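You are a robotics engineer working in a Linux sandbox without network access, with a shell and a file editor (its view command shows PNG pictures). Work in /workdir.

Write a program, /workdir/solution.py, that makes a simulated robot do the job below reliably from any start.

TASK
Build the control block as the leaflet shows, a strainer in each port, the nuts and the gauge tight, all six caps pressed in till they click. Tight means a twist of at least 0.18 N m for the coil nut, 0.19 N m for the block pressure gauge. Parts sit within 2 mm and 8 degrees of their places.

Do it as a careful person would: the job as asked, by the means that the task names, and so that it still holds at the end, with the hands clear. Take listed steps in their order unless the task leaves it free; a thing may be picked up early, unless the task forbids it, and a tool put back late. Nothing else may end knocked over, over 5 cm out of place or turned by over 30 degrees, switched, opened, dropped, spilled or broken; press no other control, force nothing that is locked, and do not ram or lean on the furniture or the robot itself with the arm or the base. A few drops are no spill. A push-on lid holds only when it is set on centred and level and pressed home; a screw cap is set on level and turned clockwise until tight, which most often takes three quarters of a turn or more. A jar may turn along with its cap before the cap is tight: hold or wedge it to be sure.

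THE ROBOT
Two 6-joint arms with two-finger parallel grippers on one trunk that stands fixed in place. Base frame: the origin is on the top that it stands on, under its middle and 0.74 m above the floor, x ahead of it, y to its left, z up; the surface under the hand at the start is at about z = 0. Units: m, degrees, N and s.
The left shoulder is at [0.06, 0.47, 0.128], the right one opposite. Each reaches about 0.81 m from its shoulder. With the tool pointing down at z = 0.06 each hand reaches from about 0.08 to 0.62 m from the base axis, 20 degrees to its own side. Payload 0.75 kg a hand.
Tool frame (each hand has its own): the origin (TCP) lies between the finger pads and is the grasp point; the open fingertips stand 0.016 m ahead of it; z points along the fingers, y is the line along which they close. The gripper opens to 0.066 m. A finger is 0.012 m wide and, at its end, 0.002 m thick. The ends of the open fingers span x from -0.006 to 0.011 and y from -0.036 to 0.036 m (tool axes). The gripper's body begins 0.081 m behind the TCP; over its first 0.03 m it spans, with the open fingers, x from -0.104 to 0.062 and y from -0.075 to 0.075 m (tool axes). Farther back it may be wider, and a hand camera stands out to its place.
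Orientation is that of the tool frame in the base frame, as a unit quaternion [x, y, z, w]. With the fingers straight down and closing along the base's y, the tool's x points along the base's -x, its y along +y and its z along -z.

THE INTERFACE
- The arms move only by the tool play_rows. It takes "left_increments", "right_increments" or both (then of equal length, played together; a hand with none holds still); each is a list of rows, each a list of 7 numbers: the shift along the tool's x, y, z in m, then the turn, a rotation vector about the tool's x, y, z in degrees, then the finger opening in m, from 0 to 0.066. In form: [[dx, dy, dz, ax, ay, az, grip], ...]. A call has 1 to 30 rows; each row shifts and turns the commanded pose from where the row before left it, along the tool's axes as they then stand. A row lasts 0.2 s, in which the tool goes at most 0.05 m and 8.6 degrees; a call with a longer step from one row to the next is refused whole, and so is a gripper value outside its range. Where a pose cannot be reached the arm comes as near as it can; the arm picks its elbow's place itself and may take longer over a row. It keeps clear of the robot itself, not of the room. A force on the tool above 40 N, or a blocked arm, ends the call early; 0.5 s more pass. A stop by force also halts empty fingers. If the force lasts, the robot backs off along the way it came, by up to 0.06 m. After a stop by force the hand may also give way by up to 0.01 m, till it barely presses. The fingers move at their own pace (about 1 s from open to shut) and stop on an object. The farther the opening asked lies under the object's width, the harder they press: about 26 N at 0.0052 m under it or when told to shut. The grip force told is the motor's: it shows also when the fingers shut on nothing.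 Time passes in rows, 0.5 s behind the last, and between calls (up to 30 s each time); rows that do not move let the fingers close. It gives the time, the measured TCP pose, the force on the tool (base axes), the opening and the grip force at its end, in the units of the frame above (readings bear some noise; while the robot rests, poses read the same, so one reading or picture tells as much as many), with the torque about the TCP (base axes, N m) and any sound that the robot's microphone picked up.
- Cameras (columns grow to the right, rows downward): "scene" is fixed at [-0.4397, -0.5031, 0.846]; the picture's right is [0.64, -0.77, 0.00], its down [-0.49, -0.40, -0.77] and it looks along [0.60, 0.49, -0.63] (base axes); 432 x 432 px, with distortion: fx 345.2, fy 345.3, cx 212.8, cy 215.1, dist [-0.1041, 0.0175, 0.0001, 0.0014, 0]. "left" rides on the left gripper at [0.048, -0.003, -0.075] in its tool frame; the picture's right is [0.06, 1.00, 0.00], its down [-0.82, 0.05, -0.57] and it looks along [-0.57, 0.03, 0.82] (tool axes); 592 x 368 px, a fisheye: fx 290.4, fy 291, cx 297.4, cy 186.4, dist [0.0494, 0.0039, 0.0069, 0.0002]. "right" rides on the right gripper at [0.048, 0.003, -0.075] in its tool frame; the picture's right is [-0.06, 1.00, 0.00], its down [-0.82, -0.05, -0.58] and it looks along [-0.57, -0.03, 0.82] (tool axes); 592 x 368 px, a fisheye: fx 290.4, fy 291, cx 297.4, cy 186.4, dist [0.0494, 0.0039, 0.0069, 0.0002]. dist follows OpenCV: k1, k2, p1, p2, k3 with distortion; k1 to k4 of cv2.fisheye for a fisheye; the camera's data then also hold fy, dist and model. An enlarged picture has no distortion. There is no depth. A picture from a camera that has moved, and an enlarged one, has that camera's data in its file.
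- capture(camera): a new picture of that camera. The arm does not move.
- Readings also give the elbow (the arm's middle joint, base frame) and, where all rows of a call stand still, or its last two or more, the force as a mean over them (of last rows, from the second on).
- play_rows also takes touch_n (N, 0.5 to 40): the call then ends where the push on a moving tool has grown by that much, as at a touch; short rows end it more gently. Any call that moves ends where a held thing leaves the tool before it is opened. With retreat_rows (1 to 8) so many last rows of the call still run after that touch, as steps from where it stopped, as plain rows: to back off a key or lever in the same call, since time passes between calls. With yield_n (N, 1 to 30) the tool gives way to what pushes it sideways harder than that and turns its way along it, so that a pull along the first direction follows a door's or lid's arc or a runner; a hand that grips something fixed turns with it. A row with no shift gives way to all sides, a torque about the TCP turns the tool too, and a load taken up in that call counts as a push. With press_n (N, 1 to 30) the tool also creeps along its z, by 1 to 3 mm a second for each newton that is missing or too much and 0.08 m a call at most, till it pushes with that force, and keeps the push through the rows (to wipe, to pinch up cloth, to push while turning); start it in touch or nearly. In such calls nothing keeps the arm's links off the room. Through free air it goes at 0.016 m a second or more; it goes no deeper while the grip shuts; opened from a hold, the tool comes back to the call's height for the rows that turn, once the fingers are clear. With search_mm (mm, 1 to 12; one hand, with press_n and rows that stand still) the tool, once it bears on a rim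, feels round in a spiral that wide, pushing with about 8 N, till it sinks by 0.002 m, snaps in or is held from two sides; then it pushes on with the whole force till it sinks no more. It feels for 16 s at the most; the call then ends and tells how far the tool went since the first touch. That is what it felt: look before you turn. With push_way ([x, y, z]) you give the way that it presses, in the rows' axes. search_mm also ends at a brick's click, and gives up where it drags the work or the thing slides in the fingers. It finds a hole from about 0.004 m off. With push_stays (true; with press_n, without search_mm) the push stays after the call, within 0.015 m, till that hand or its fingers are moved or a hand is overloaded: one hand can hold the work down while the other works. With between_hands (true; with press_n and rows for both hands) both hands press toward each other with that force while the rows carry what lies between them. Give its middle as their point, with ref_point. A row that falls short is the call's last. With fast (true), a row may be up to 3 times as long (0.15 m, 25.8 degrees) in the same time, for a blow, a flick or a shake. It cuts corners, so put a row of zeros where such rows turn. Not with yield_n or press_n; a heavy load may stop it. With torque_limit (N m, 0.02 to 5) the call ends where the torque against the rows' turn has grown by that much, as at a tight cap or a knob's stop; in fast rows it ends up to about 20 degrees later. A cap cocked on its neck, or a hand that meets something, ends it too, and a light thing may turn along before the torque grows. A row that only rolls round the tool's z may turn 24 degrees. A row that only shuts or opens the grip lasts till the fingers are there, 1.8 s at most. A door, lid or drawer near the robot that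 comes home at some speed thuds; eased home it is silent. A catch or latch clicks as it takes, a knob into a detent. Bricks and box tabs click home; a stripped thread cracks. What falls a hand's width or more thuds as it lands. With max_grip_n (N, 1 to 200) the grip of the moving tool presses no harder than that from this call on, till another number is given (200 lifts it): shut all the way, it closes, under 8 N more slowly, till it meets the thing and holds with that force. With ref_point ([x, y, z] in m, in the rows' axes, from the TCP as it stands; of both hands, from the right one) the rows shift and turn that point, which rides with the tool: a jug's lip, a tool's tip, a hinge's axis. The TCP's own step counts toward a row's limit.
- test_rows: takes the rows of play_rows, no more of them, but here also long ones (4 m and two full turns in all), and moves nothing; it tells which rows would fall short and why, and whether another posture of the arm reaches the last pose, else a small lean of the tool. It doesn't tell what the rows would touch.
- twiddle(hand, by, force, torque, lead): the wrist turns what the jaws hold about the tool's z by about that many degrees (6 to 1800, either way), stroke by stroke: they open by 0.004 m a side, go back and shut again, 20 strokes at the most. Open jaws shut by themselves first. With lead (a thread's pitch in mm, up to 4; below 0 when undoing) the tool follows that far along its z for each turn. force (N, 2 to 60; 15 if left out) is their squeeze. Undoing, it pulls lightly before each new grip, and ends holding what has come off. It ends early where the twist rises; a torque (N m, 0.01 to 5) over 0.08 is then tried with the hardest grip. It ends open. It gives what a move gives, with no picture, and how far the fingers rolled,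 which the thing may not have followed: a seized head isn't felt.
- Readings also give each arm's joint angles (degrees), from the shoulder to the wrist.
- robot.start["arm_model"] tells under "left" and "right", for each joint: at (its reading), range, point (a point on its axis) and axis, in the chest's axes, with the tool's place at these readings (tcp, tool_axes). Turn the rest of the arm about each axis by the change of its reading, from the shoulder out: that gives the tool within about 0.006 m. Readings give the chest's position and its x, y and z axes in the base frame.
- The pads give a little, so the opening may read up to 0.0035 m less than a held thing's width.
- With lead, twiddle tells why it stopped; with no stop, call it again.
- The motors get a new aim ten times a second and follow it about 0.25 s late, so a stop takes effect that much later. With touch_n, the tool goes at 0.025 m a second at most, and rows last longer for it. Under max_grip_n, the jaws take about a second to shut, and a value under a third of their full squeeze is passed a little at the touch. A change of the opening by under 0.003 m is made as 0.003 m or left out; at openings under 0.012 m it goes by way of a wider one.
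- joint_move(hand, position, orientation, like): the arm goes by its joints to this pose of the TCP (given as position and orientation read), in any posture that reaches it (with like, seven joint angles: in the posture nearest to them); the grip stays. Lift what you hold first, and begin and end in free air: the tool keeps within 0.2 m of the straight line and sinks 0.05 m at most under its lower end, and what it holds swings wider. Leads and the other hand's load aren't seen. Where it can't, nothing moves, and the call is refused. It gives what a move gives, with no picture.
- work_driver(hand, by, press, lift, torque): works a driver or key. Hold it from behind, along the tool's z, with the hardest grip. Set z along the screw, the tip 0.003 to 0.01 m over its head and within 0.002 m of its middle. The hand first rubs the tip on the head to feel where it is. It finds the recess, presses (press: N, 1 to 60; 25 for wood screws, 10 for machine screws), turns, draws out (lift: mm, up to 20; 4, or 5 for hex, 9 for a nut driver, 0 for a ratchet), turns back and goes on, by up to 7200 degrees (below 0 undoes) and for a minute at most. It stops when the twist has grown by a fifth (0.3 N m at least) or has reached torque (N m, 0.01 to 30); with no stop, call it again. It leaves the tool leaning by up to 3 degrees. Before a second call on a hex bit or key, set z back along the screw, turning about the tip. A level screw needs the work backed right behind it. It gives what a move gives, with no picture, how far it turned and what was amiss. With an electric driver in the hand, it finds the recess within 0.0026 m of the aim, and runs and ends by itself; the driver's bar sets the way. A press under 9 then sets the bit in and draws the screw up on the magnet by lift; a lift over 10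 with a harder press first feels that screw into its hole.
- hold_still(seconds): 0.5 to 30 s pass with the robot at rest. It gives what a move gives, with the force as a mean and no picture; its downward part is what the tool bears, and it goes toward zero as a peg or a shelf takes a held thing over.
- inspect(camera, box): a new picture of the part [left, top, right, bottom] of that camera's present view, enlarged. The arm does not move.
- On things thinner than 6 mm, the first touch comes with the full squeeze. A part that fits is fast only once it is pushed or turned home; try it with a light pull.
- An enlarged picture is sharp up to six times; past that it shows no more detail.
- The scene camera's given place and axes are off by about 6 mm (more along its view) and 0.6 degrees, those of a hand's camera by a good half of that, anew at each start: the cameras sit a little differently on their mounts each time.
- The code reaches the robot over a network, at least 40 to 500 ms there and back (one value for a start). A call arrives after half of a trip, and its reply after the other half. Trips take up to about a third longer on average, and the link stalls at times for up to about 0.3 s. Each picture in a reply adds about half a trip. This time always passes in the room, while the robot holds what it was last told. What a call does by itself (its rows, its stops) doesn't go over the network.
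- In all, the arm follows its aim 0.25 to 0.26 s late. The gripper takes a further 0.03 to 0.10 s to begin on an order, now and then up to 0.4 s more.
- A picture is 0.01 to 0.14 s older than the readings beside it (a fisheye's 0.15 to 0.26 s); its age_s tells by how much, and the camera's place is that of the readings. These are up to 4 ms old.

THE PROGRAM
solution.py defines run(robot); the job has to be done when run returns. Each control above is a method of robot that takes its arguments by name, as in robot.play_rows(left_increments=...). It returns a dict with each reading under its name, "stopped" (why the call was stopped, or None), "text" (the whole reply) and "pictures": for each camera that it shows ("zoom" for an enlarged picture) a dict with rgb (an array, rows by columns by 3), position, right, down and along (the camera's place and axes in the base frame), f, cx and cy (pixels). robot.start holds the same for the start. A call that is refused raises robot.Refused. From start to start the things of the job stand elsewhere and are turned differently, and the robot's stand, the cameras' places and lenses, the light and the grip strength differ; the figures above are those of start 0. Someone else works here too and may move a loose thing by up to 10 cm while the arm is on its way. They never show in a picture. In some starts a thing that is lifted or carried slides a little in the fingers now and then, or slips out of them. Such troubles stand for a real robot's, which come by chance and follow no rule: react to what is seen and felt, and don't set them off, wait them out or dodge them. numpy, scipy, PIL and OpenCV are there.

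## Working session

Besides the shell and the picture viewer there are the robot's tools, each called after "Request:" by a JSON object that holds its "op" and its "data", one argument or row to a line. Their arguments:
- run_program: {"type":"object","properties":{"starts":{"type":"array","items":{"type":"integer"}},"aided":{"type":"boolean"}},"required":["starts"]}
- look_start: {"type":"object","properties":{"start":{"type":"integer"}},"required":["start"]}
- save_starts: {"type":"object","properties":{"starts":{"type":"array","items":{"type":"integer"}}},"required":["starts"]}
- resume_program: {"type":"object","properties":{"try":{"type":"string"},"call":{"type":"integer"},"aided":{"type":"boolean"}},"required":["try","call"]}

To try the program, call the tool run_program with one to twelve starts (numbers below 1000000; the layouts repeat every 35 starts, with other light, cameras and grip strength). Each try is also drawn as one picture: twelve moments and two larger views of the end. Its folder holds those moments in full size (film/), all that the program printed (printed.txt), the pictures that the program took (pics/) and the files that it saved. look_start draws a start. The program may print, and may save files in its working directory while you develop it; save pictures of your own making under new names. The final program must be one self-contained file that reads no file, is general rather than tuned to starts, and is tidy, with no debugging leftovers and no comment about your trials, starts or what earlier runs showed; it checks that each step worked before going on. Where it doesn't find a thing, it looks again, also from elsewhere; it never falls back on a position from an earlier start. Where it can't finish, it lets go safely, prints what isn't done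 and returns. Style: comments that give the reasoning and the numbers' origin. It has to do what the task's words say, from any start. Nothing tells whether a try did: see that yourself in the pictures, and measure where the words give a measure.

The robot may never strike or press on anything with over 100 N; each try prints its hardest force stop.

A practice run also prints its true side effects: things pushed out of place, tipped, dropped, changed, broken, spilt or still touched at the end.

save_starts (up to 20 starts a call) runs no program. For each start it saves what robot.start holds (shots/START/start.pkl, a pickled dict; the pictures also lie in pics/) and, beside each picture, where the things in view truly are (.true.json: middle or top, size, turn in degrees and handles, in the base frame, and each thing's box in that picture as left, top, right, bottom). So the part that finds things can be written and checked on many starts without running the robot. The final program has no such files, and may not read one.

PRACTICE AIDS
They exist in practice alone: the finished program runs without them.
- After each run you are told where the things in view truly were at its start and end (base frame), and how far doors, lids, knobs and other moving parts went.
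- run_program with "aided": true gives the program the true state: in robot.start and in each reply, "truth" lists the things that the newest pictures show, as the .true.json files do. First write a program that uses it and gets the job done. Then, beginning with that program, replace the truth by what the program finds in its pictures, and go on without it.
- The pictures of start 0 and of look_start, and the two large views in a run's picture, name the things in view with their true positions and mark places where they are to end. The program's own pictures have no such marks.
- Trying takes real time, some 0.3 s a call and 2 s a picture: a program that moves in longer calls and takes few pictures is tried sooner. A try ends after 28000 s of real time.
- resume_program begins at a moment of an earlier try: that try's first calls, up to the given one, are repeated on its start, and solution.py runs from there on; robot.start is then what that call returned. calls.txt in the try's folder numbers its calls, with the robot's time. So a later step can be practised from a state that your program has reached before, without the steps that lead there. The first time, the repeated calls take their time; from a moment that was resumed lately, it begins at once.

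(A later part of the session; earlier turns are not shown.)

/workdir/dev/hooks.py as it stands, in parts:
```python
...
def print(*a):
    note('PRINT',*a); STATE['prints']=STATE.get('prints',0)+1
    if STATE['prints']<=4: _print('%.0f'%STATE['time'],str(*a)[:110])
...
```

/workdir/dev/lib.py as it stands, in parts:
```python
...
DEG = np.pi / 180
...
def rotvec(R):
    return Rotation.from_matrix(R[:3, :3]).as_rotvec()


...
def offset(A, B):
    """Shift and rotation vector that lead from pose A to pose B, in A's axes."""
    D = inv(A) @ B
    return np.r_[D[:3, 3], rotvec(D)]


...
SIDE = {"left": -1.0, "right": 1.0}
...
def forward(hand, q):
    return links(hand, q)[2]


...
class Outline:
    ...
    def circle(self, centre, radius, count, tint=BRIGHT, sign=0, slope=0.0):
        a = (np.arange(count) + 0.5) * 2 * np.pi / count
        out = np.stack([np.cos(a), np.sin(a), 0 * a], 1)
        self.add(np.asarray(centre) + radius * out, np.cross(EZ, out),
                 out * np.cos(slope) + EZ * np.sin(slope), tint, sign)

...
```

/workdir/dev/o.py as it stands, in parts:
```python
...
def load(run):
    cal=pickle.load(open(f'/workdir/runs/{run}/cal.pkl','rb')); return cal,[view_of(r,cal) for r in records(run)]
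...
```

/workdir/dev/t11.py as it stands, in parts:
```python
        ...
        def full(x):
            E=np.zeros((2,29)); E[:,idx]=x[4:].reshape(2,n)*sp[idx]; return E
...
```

Request:
{"op": "run_program", "data": {
  "starts": [0,5],
  "aided": true
}}

```text
start 0: the program ran to its end; ended at 604 s after 427 calls; force stops 0; side effects: none; picture: runs/020_start0/film.png
truly, at the start (base frame, m): coil spacer middle [0.184, 0.102, 0.005], turned 27.0 degrees; valve coil middle [0.425, 0.115, 0.022], turned -122.0 degrees; port strainer middle [0.266, -0.265, 0.011], turned -142.0 degrees; coil spacer middle [0.276, 0.356, 0.005], turned -27.0 degrees; valve coil middle [0.43, 0.314, 0.022], turned 60.0 degrees; port strainer middle [0.159, -0.19, 0.011], turned 44.0 degrees; coil spacer middle [0.091, 0.331, 0.005], turned 29.0 degrees; valve coil middle [0.316, 0.483, 0.022], turned -22.0 degrees; port strainer middle [0.272, -0.313, 0.011], turned -31.0 degrees; coil nut middle [0.235, 0.102, 0.007], turned -87.0 degrees; terminal cap middle [0.223, -0.315, 0.01], turned 178.0 degrees; block port cap middle [0.079, 0.051, 0.012], turned -49.0 degrees; coil nut middle [0.056, 0.22, 0.007], turned 105.0 degrees; terminal cap middle [0.142, 0.018, 0.01], turned -8.0 degrees; block port cap middle [0.245, -0.18, 0.012], turned 159.0 degrees; coil nut middle [0.153, 0.279, 0.007], turned 60.0 degrees
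truly, at the end (base frame, m): coil spacer middle [0.184, 0.102, 0.005], turned 27.0 degrees; valve coil middle [0.425, 0.115, 0.022], turned -122.0 degrees; port strainer middle [0.266, -0.265, 0.011], turned -142.0 degrees; coil spacer middle [0.276, 0.356, 0.005], turned -27.0 degrees; valve coil middle [0.43, 0.314, 0.022], turned 60.0 degrees; port strainer middle [0.159, -0.19, 0.011], turned 44.0 degrees; coil spacer middle [0.091, 0.331, 0.005], turned 29.0 degrees; valve coil middle [0.316, 0.483, 0.022], turned -22.0 degrees; port strainer middle [0.272, -0.313, 0.011], turned -31.0 degrees; coil nut middle [0.235, 0.102, 0.007], turned -87.0 degrees; terminal cap middle [0.223, -0.315, 0.01], turned 178.0 degrees; block port cap middle [0.079, 0.051, 0.012], turned -49.0 degrees; coil nut middle [0.056, 0.22, 0.007], turned 105.0 degrees; terminal cap middle [0.142, 0.018, 0.01], turned -8.0 degrees; block port cap middle [0.245, -0.18, 0.012], turned 159.0 degrees; coil nut middle [0.153, 0.279, 0.007], turned 60.0 degrees
done [] setbacks 0 sim 604 real 380 cpu 1

start 5: the program ran to its end; ended at 485 s after 427 calls; force stops 0; side effects: none; picture: runs/020_start5/film.png
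truly, at the start (base frame, m): coil spacer middle [0.337, 0.327, 0.005], turned -21.0 degrees; valve coil middle [0.091, 0.212, 0.022], turned -95.0 degrees; port strainer middle [0.427, -0.219, 0.011], turned -174.0 degrees; coil spacer middle [0.336, 0.469, 0.005], turned -118.0 degrees; valve coil middle [0.159, 0.281, 0.022], turned -178.0 degrees; port strainer middle [0.39, -0.316, 0.011], turned -22.0 degrees; coil spacer middle [0.364, 0.22, 0.005], turned 103.0 degrees; valve coil middle [0.023, 0.291, 0.022], turned -60.0 degrees; port strainer middle [0.085, -0.046, 0.011], turned 95.0 degrees; coil nut middle [0.147, -0.064, 0.007], turned -4.0 degrees; terminal cap middle [0.16, 0.145, 0.01], turned -164.0 degrees; block port cap middle [0.147, -0.136, 0.012], turned 167.0 degrees; coil nut middle [0.362, 0.107, 0.007], turned 72.0 degrees; terminal cap middle [0.163, -0.329, 0.01], turned 168.0 degrees; block port cap middle [-0.018, -0.145, 0.012], turned 29.0 degrees; coil nut middle [0.472, 0.404, 0.007], turned -89.0 degrees
truly, at the end (base frame, m): coil spacer middle [0.337, 0.327, 0.005], turned -21.0 degrees; valve coil middle [0.091, 0.212, 0.022], turned -95.0 degrees; port strainer middle [0.427, -0.219, 0.011], turned -174.0 degrees; coil spacer middle [0.336, 0.469, 0.005], turned -118.0 degrees; valve coil middle [0.159, 0.281, 0.022], turned -178.0 degrees; port strainer middle [0.39, -0.316, 0.011], turned -22.0 degrees; coil spacer middle [0.364, 0.22, 0.005], turned 103.0 degrees; valve coil middle [0.023, 0.291, 0.022], turned -60.0 degrees; port strainer middle [0.085, -0.046, 0.011], turned 95.0 degrees; coil nut middle [0.147, -0.064, 0.007], turned -4.0 degrees; terminal cap middle [0.16, 0.145, 0.01], turned -164.0 degrees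; block port cap middle [0.147, -0.136, 0.012], turned 167.0 degrees; coil nut middle [0.362, 0.107, 0.007], turned 72.0 degrees; terminal cap middle [0.163, -0.329, 0.01], turned 168.0 degrees; block port cap middle [-0.018, -0.145, 0.012], turned 29.0 degrees; coil nut middle [0.472, 0.404, 0.007], turned -89.0 degrees
done [] setbacks 0 sim 485 real 313 cpu 1
```

```bash
cd /workdir && cat runs/020_start*/log.txt | grep lens; cat >> dev/o.py <<'E'
def plot(series,w=300,h=220,title='',lim=None):
    im=np.full((h,w,3),255,np.uint8); A=np.concatenate([np.c_[x,y] for x,y,*_ in series]); lo,hi=(A.min(0),A.max(0)) if lim is None else map(np.array,lim)
    P=lambda x,y:np.c_[8+(np.array(x)-lo[0])/(hi[0]-lo[0]+1e-9)*(w-16),h-8-(np.array(y)-lo[1])/(hi[1]-lo[1]+1e-9)*(h-30)].astype(np.int32)
    cv2.polylines(im,[P([lo[0],hi[0]],[0,0]),P([0,0],[lo[1],hi[1]])],False,(200,200,200),1)
    for x,y,c,line in series:
        p=P(x,y)
        if line: cv2.polylines(im,[p],False,c,1)
        for u in p: cv2.circle(im,tuple(map(int,u)),2,c,-1)
    cv2.putText(im,'%s x%.1f..%.1f y%.2f..%.2f'%(title,lo[0],hi[0],lo[1],hi[1]),(2,12),0,.4,(0,0,0),1); return im
def sheet(ims,cols): cv2.imwrite('/workdir/tmp/a.png',np.vstack([np.hstack(ims[i:i+cols]) for i in range(0,len(ims),cols)]))
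E
cat > dev/t15.py <<'E'
from o import *
ims=[]
for s,h,P in ((0,'left',0),(0,'right',0),(0,'right',1),(5,'left',0),(5,'right',0)):
    D=[d for d in pickle.load(open(f'/workdir/runs/020_start{s}/joints.pkl','rb')) if d[0]==h and d[1]==P]
    tag=np.array([d[2] for d in D]); A=np.array([d[3] for d in D])/DEG; Q=np.array([d[4] for d in D])/DEG
    for j in range(6):
        m=(tag=='stair')|(tag=='rest')|(tag=='0')
        ims.append(plot([(A[m,j]-A[0,j],A[m,j]-Q[m,j],(200,0,0),1)],title=f'{s}{h[0]}{P} j{j}',h=200))
sheet(ims,6)
E
cd dev; python3 t15.py
```

```text
 152 lens [47.2 -2.3 -74.6] [46.6 -2.6 -75.1]
 453 lens [47.5 2.3 -73.6] [47.4 3.0 -73.7]
 121 lens [49.2 -3.0 -74.8] [48.7 -2.3 -74.9]
 363 lens [48.0 3.7 -73.9] [48.5 3.3 -73.5]
```

View /workdir/tmp/a.png

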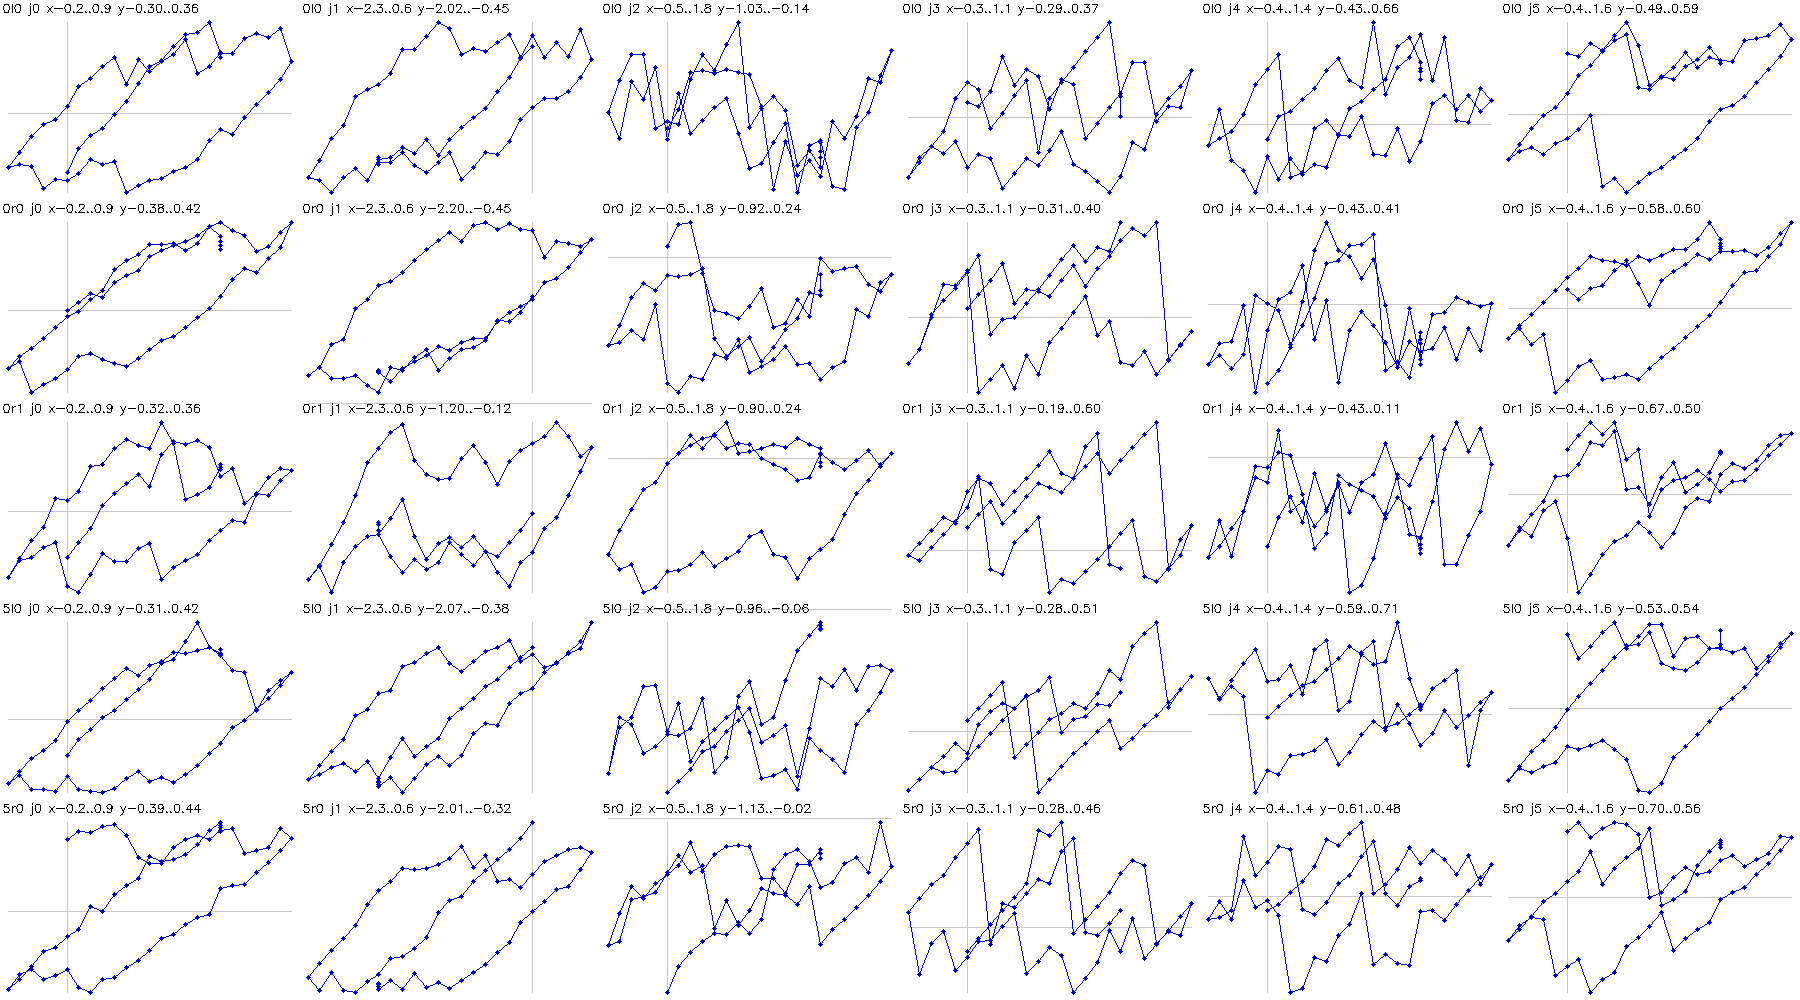

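```bash
cd /workdir && cat > dev/t16.py <<'E'
from o import *
ims=[]
for s,h,P in ((0,'left',0),(0,'right',0),(5,'left',0)):
    D=[d for d in pickle.load(open(f'/workdir/runs/020_start{s}/joints.pkl','rb')) if d[0]==h and d[1]==P]
    tag=np.array([d[2] for d in D]); A=np.array([d[3] for d in D])/DEG; Q=np.array([d[4] for d in D])/DEG; k=SIDE[h]
    J=np.array([d[5] for d in D])[:,[0,1,3,4,5,6]]*[k,1,1,k,1,k]
    print(s,h,'J-Q mean',(J-Q).mean(0),'std',(J-Q).std(0)); 
    E=np.array([offset(forward(h,j*DEG),d[8]) for j,d in zip(J,D)]); print('  pose diff std',E.std(0)*[1e3,1e3,1e3,57,57,57])
    m=(tag=='stair')|(tag=='rest')|(tag=='0')
    for j in range(6): ims.append(plot([(A[m,j]-A[0,j],Q[m,j]-Q[0,j],(200,0,0),1),(A[m,j]-A[0,j],J[m,j]-Q[0,j],(0,0,200),1)],title=f'{s}{h[0]}{P} j{j}',h=260))
    if s==0 and h=='left':
        for d in D[1:12]: print(d[8][:3,3]*1e3,Rotation.from_matrix(d[8][:3,:3]).as_quat()*1e3,d[5])
sheet(ims,6)
E
cd dev; python3 t16.py
```

```text
0 left J-Q mean [ 0.    0.01 -0.01 -0.02  0.04  0.06] std [0.03 0.06 0.09 0.05 0.09 0.05]
  pose diff std [0.19 0.27 0.31 0.05 0.07 0.06]
[299.5  28.9 156. ] [343.11 939.29   2.    -2.  ] [61.5 30.4  0.  59.7  0.  90.3 21.3]
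[299.6  28.7 156. ] [343.11 939.29   2.    -2.  ] [61.5 30.4  0.  59.7  0.  90.2 21.3]
[299.4  28.9 155.5] [343.99 938.97   2.    -3.  ] [61.5 30.4  0.  59.8  0.  90.2 21.3]
[299.7  29.5 154.6] [343.99 938.96   4.    -3.  ] [61.5 30.4  0.  60.  -0.2 90.1 21.3]
[299.6  29.6 154.5] [343.99 938.96   4.    -3.  ] [61.5 30.4  0.  60.  -0.2 90.1 21.2]
[299.5  30.  154.2] [346.07 938.19   5.    -3.  ] [61.5 30.4  0.  60.1 -0.2 90.1 20.9]
[299.4  31.2 153.7] [349.03 937.07   8.    -4.  ] [61.5 30.4  0.  60.2 -0.3 90.3 20.7]
[298.8  32.4 152.1] [349.01 937.04  10.    -7.  ] [61.5 30.4  0.  60.6 -0.3 90.3 20.6]
[298.6  33.2 151.7] [349.89 936.72  10.    -6.  ] [61.5 30.3  0.  60.8 -0.4 90.3 20.4]
[298.8  34.8 152.5] [349.88 936.67  14.    -7.  ] [61.5 30.2  0.  60.9 -0.6 90.6 20.4]
[298.8  35.6 152.6] [349.88 936.67  14.    -7.  ] [61.5 30.   0.  61.2 -0.6 90.5 20.4]
0 right J-Q mean [-0.01  0.01 -0.01  0.    0.04 -0.05] std [0.03 0.06 0.09 0.05 0.08 0.05]
  pose diff std [0.22 0.27 0.33 0.05 0.07 0.06]
5 left J-Q mean [-0.01  0.   -0.   -0.01  0.04  0.05] std [0.04 0.05 0.08 0.05 0.08 0.05]
  pose diff std [0.21 0.31 0.32 0.06 0.06 0.06]
```

View /workdir/tmp/a.png

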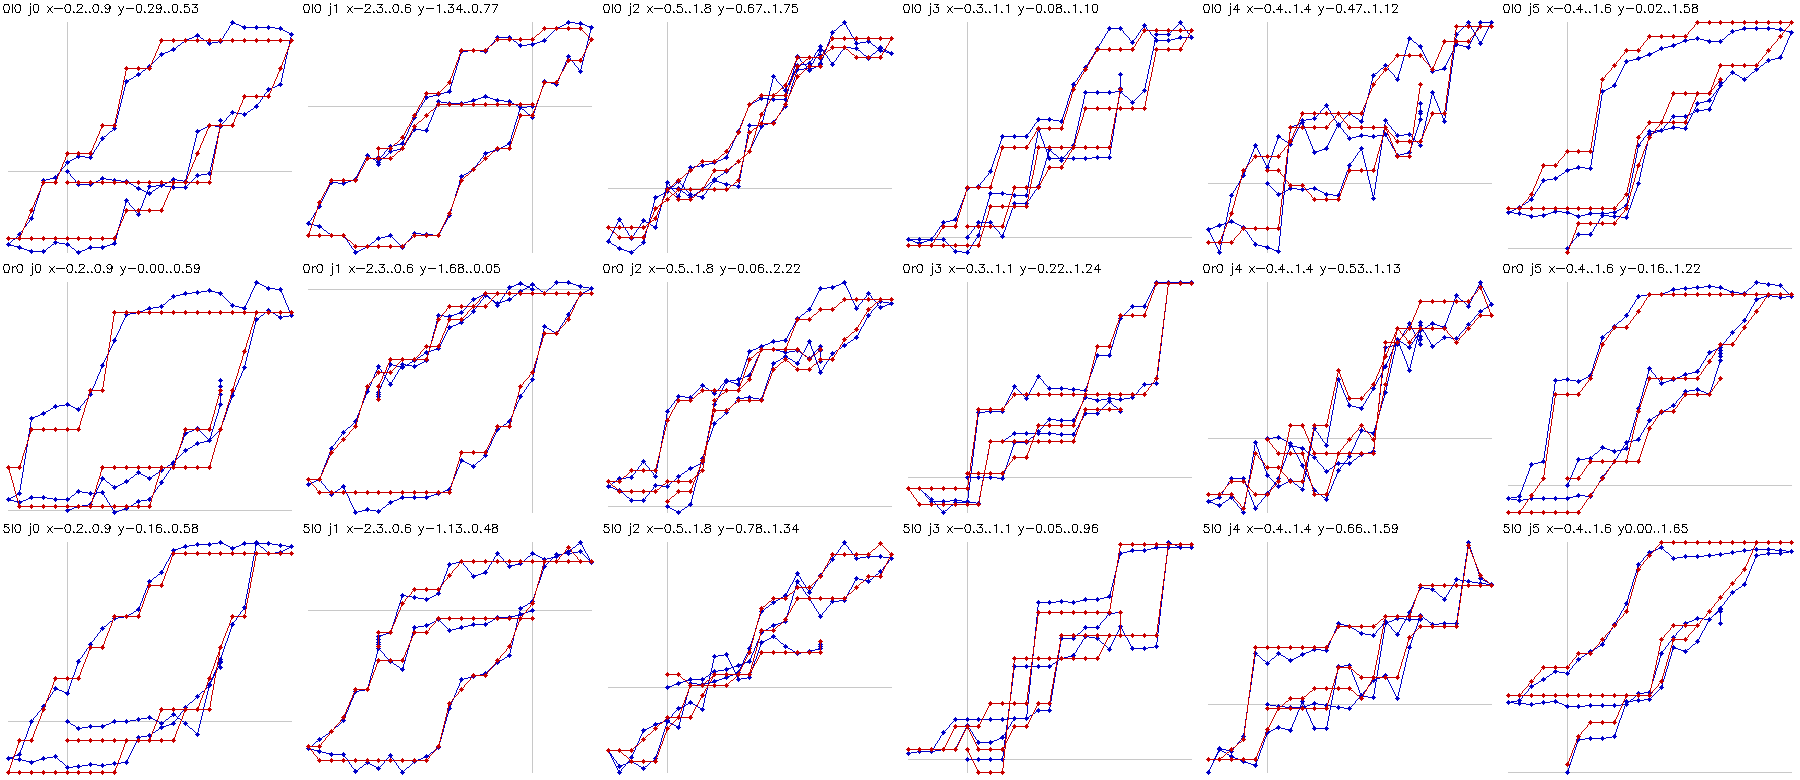

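```bash
cd /workdir && cat > dev/t17.py <<'E'
from o import *
def jac(h,q):
    T=forward(h,q); cols=[]
    for d in np.eye(6)*1e-6:
        U=forward(h,q+d); cols.append(np.r_[U[:3,3]-T[:3,3],rotvec(U[:3,:3]@T[:3,:3].T)]/1e-6)
    return np.array(cols).T
ims=[]
for s in (0,5):
  DD=pickle.load(open(f'/workdir/runs/020_start{s}/joints.pkl','rb'))
  for h in SIDE:
   for P in (0,1):
    D=[d for d in DD if d[0]==h and d[1]==P]
    tag=np.array([d[2] for d in D]); A=np.array([d[3] for d in D])/DEG; Q=np.array([d[4] for d in D])/DEG; k=SIDE[h]
    J=np.array([d[5] for d in D])[:,[0,1,3,4,5,6]]*[k,1,1,k,1,k]; Q=(Q+J*2)/3; Q[:,[0,3]]=(Q[:,[0,3]]); 
    tau=np.array([-jac(h,d[4]).T@d[6] for d in D]); E=A-Q
    fits=[np.polyfit(E[:,j],tau[:,j],1) for j in range(6)]
    print(s,h[0],P,'K',np.array([f[0] for f in fits]),'zero',np.array([-f[1]/f[0] for f in fits]),'res°',np.array([np.std(tau[:,j]-np.polyval(fits[j],E[:,j]))/abs(fits[j][0]) for j in range(6)]))
    dq=np.diff(Q,axis=0,prepend=Q[:1])
    for t in ('jump1','jump4'):
        up=[E[(tag==t)&(dq[:,j]>.25),j] for j in range(6)]; dn=[E[(tag==t)&(dq[:,j]<-.25),j] for j in range(6)]
        if P==0: print('    ',t,'up',np.array([u.mean() for u in up]),np.array([u.std() for u in up]),'dn',np.array([u.mean() for u in dn]),np.array([u.std() for u in dn]))
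    if s==0 and P==0:
        m=np.char.startswith(tag,'jump')
        for j in range(6): ims.append(plot([(E[:,j],tau[:,j],(200,0,0),0)],title=f'tau j{j}',h=220))
        for j in range(6): ims.append(plot([(dq[tag==t,j],E[tag==t,j],c,0) for t,c in (('jump1',(200,0,0)),('jump4',(0,0,200)),('stair',(0,160,0)))],title=f'lag/dq j{j}',h=220))
sheet(ims,6)
E
cd dev; python3 t17.py 2>&1 | grep -v -i warn
```

```text
  if P==0: print('    ',t,'up',np.array([u.mean() for u in up]),np.array([u.std() for u in up]),'dn',np.array([u.mean() for u in dn]),np.array([u.std() for u in dn]))
  ret = ret.dtype.type(ret / rcount)
  ret = _var(a, axis=axis, dtype=dtype, out=out, ddof=ddof,
  arrmean = um.true_divide(arrmean, div, out=arrmean,
  ret = ret.dtype.type(ret / rcount)
0 l 0 K [ 1.12 -0.06  2.55  0.65  5.8   0.29] zero [ 0.   -4.1  -0.82  0.02 -0.01  0.01] res° [ 0.25 15.18  1.06  0.25  0.28  0.16]
     jump1 up [ 0.23 -0.64 -0.69  0.18  0.03  0.34] [0.09 0.12 0.23 0.05 0.23 0.13] dn [-0.26 -1.69 -0.64 -0.03 -0.05 -0.31] [0.04 0.15 0.27 0.16 0.31 0.1 ]
     jump4 up [ 0.21 -0.36 -0.61  0.15  0.12  0.2 ] [0.09 0.08 0.2  0.13 0.09 0.25] dn [-0.27 -1.8  -1.02 -0.11  0.2  -0.37] [0.12 0.04 0.18 0.09 0.12 0.17]
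0 l 1 K [ 0.63 -0.39  5.64  0.83  2.72  0.29] zero [-0.07 -0.95 -0.58  0.04 -0.16 -0.17] res° [0.3  1.13 0.15 0.25 0.37 0.27]
0 r 0 K [0.76 0.29 2.81 0.47 3.92 0.25] zero [-0.03 -0.2  -0.45 -0.05 -0.3  -0.  ] res° [0.33 3.38 0.82 0.33 0.43 0.2 ]
     jump1 up [ 0.21 -0.79  0.01  0.05 -0.24  0.46] [0.08 0.08 0.34 0.11 0.29 0.05] dn [-0.21 -2.05 -0.3  -0.03 -0.18 -0.25] [0.11 0.14 0.37 0.03 0.15 0.16]
     jump4 up [ 0.33 -0.65  0.24  0.14 -0.13  0.35] [0.05 0.2  0.06 0.11 0.19 0.18] dn [-0.26 -2.03 -0.46 -0.2  -0.41   nan] [0.02 0.2  0.12 0.08 0.24  nan]
0 r 1 K [ 0.81 -0.04  5.01  0.94  1.25  0.19] zero [ 0.04 -4.53 -0.31  0.12 -0.38  0.01] res° [ 0.24 13.23  0.17  0.24  0.87  0.47]
5 l 0 K [0.92 0.13 5.53 0.6  5.48 0.3 ] zero [-0.01  0.11 -0.67  0.04 -0.06 -0.03] res° [0.29 8.18 0.4  0.26 0.29 0.15]
     jump1 up [ 0.3  -0.46 -0.18  0.17  0.    0.26] [0.04 0.07 0.2  0.07 0.13 0.17] dn [-0.31 -1.86 -0.79 -0.03 -0.11 -0.48] [0.03 0.16 0.22 0.09 0.18 0.05]
     jump4 up [ 0.33 -0.46 -0.45  0.1   0.1   0.32] [0.01 0.05 0.19 0.14 0.13 0.04] dn [-0.26 -1.81 -0.91 -0.08 -0.09 -0.33] [0.06 0.05 0.19 0.12 0.19 0.06]
5 l 1 K [ 0.72 -0.43  4.84  0.95  3.04  0.31] zero [-0.01 -0.86 -0.51  0.02 -0.18 -0.12] res° [0.25 1.1  0.2  0.2  0.34 0.23]
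5 r 0 K [0.94 0.07 4.85 0.45 5.29 0.28] zero [-0.01  2.11 -0.45 -0.1  -0.15  0.02] res° [ 0.28 16.53  0.51  0.35  0.31  0.19]
     jump1 up [ 0.28 -0.51  0.03  0.07 -0.12  0.31] [0.06 0.02 0.34 0.12 0.27 0.06] dn [-0.34 -2.19 -0.61 -0.03 -0.21 -0.21] [0.08 0.17 0.42 0.12 0.21 0.11]
     jump4 up [ 0.3  -0.61 -0.04  0.08 -0.23  0.38] [0.01 0.15 0.08 0.08 0.24 0.14] dn [-0.35 -2.12 -0.59 -0.12 -0.26 -0.18] [0.07 0.03 0.15 0.1  0.17 0.05]
5 r 1 K [ 0.71 -0.29  5.26  0.87  1.97  0.23] zero [-0.04 -1.22 -0.38  0.03 -0.31 -0.04] res° [0.28 1.75 0.15 0.26 0.59 0.29]
```

View /workdir/tmp/a.png

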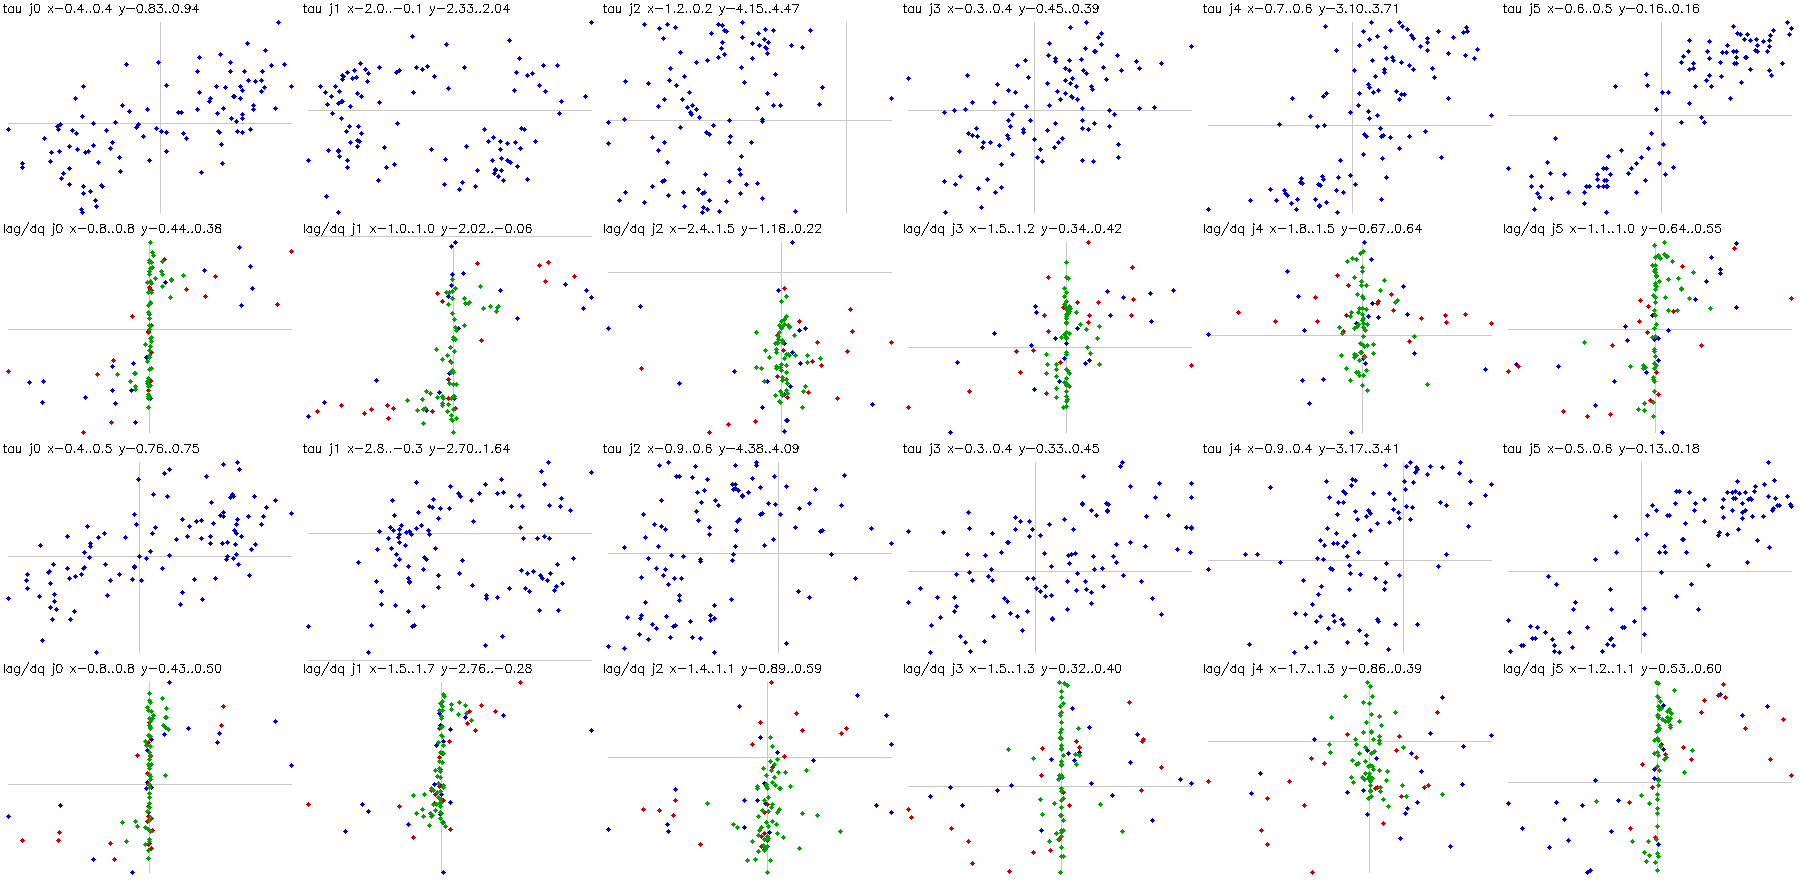

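```bash
cd /workdir && ls && wc -l dev/src/* && ls runs | tail -30
```

```text
dev
pics
runs
shots
solution.py
start0
tmp
  141 dev/src/10_geom.py
  303 dev/src/20_vision.py
  136 dev/src/25_parts.py
  194 dev/src/30_arm.py
  153 dev/src/40_room.py
  161 dev/src/50_detect.py
  227 dev/src/60_bench.py
  152 dev/src/70_plan.py
  228 dev/src/80_skills.py
  143 dev/src/90_run.py
 1838 total
007_start7
007_start9
008_start7
009_start2
010_start2
011_start2
012_start2
013_start2
014_start2
015_start2
016_start2
017_start0
017_start1
017_start10
017_start11
017_start14
017_start15
017_start16
017_start18
017_start3
017_start4
017_start5
017_start8
018_start0
018_start10
018_start3
018_start4
019_start0
020_start0
020_start5
```

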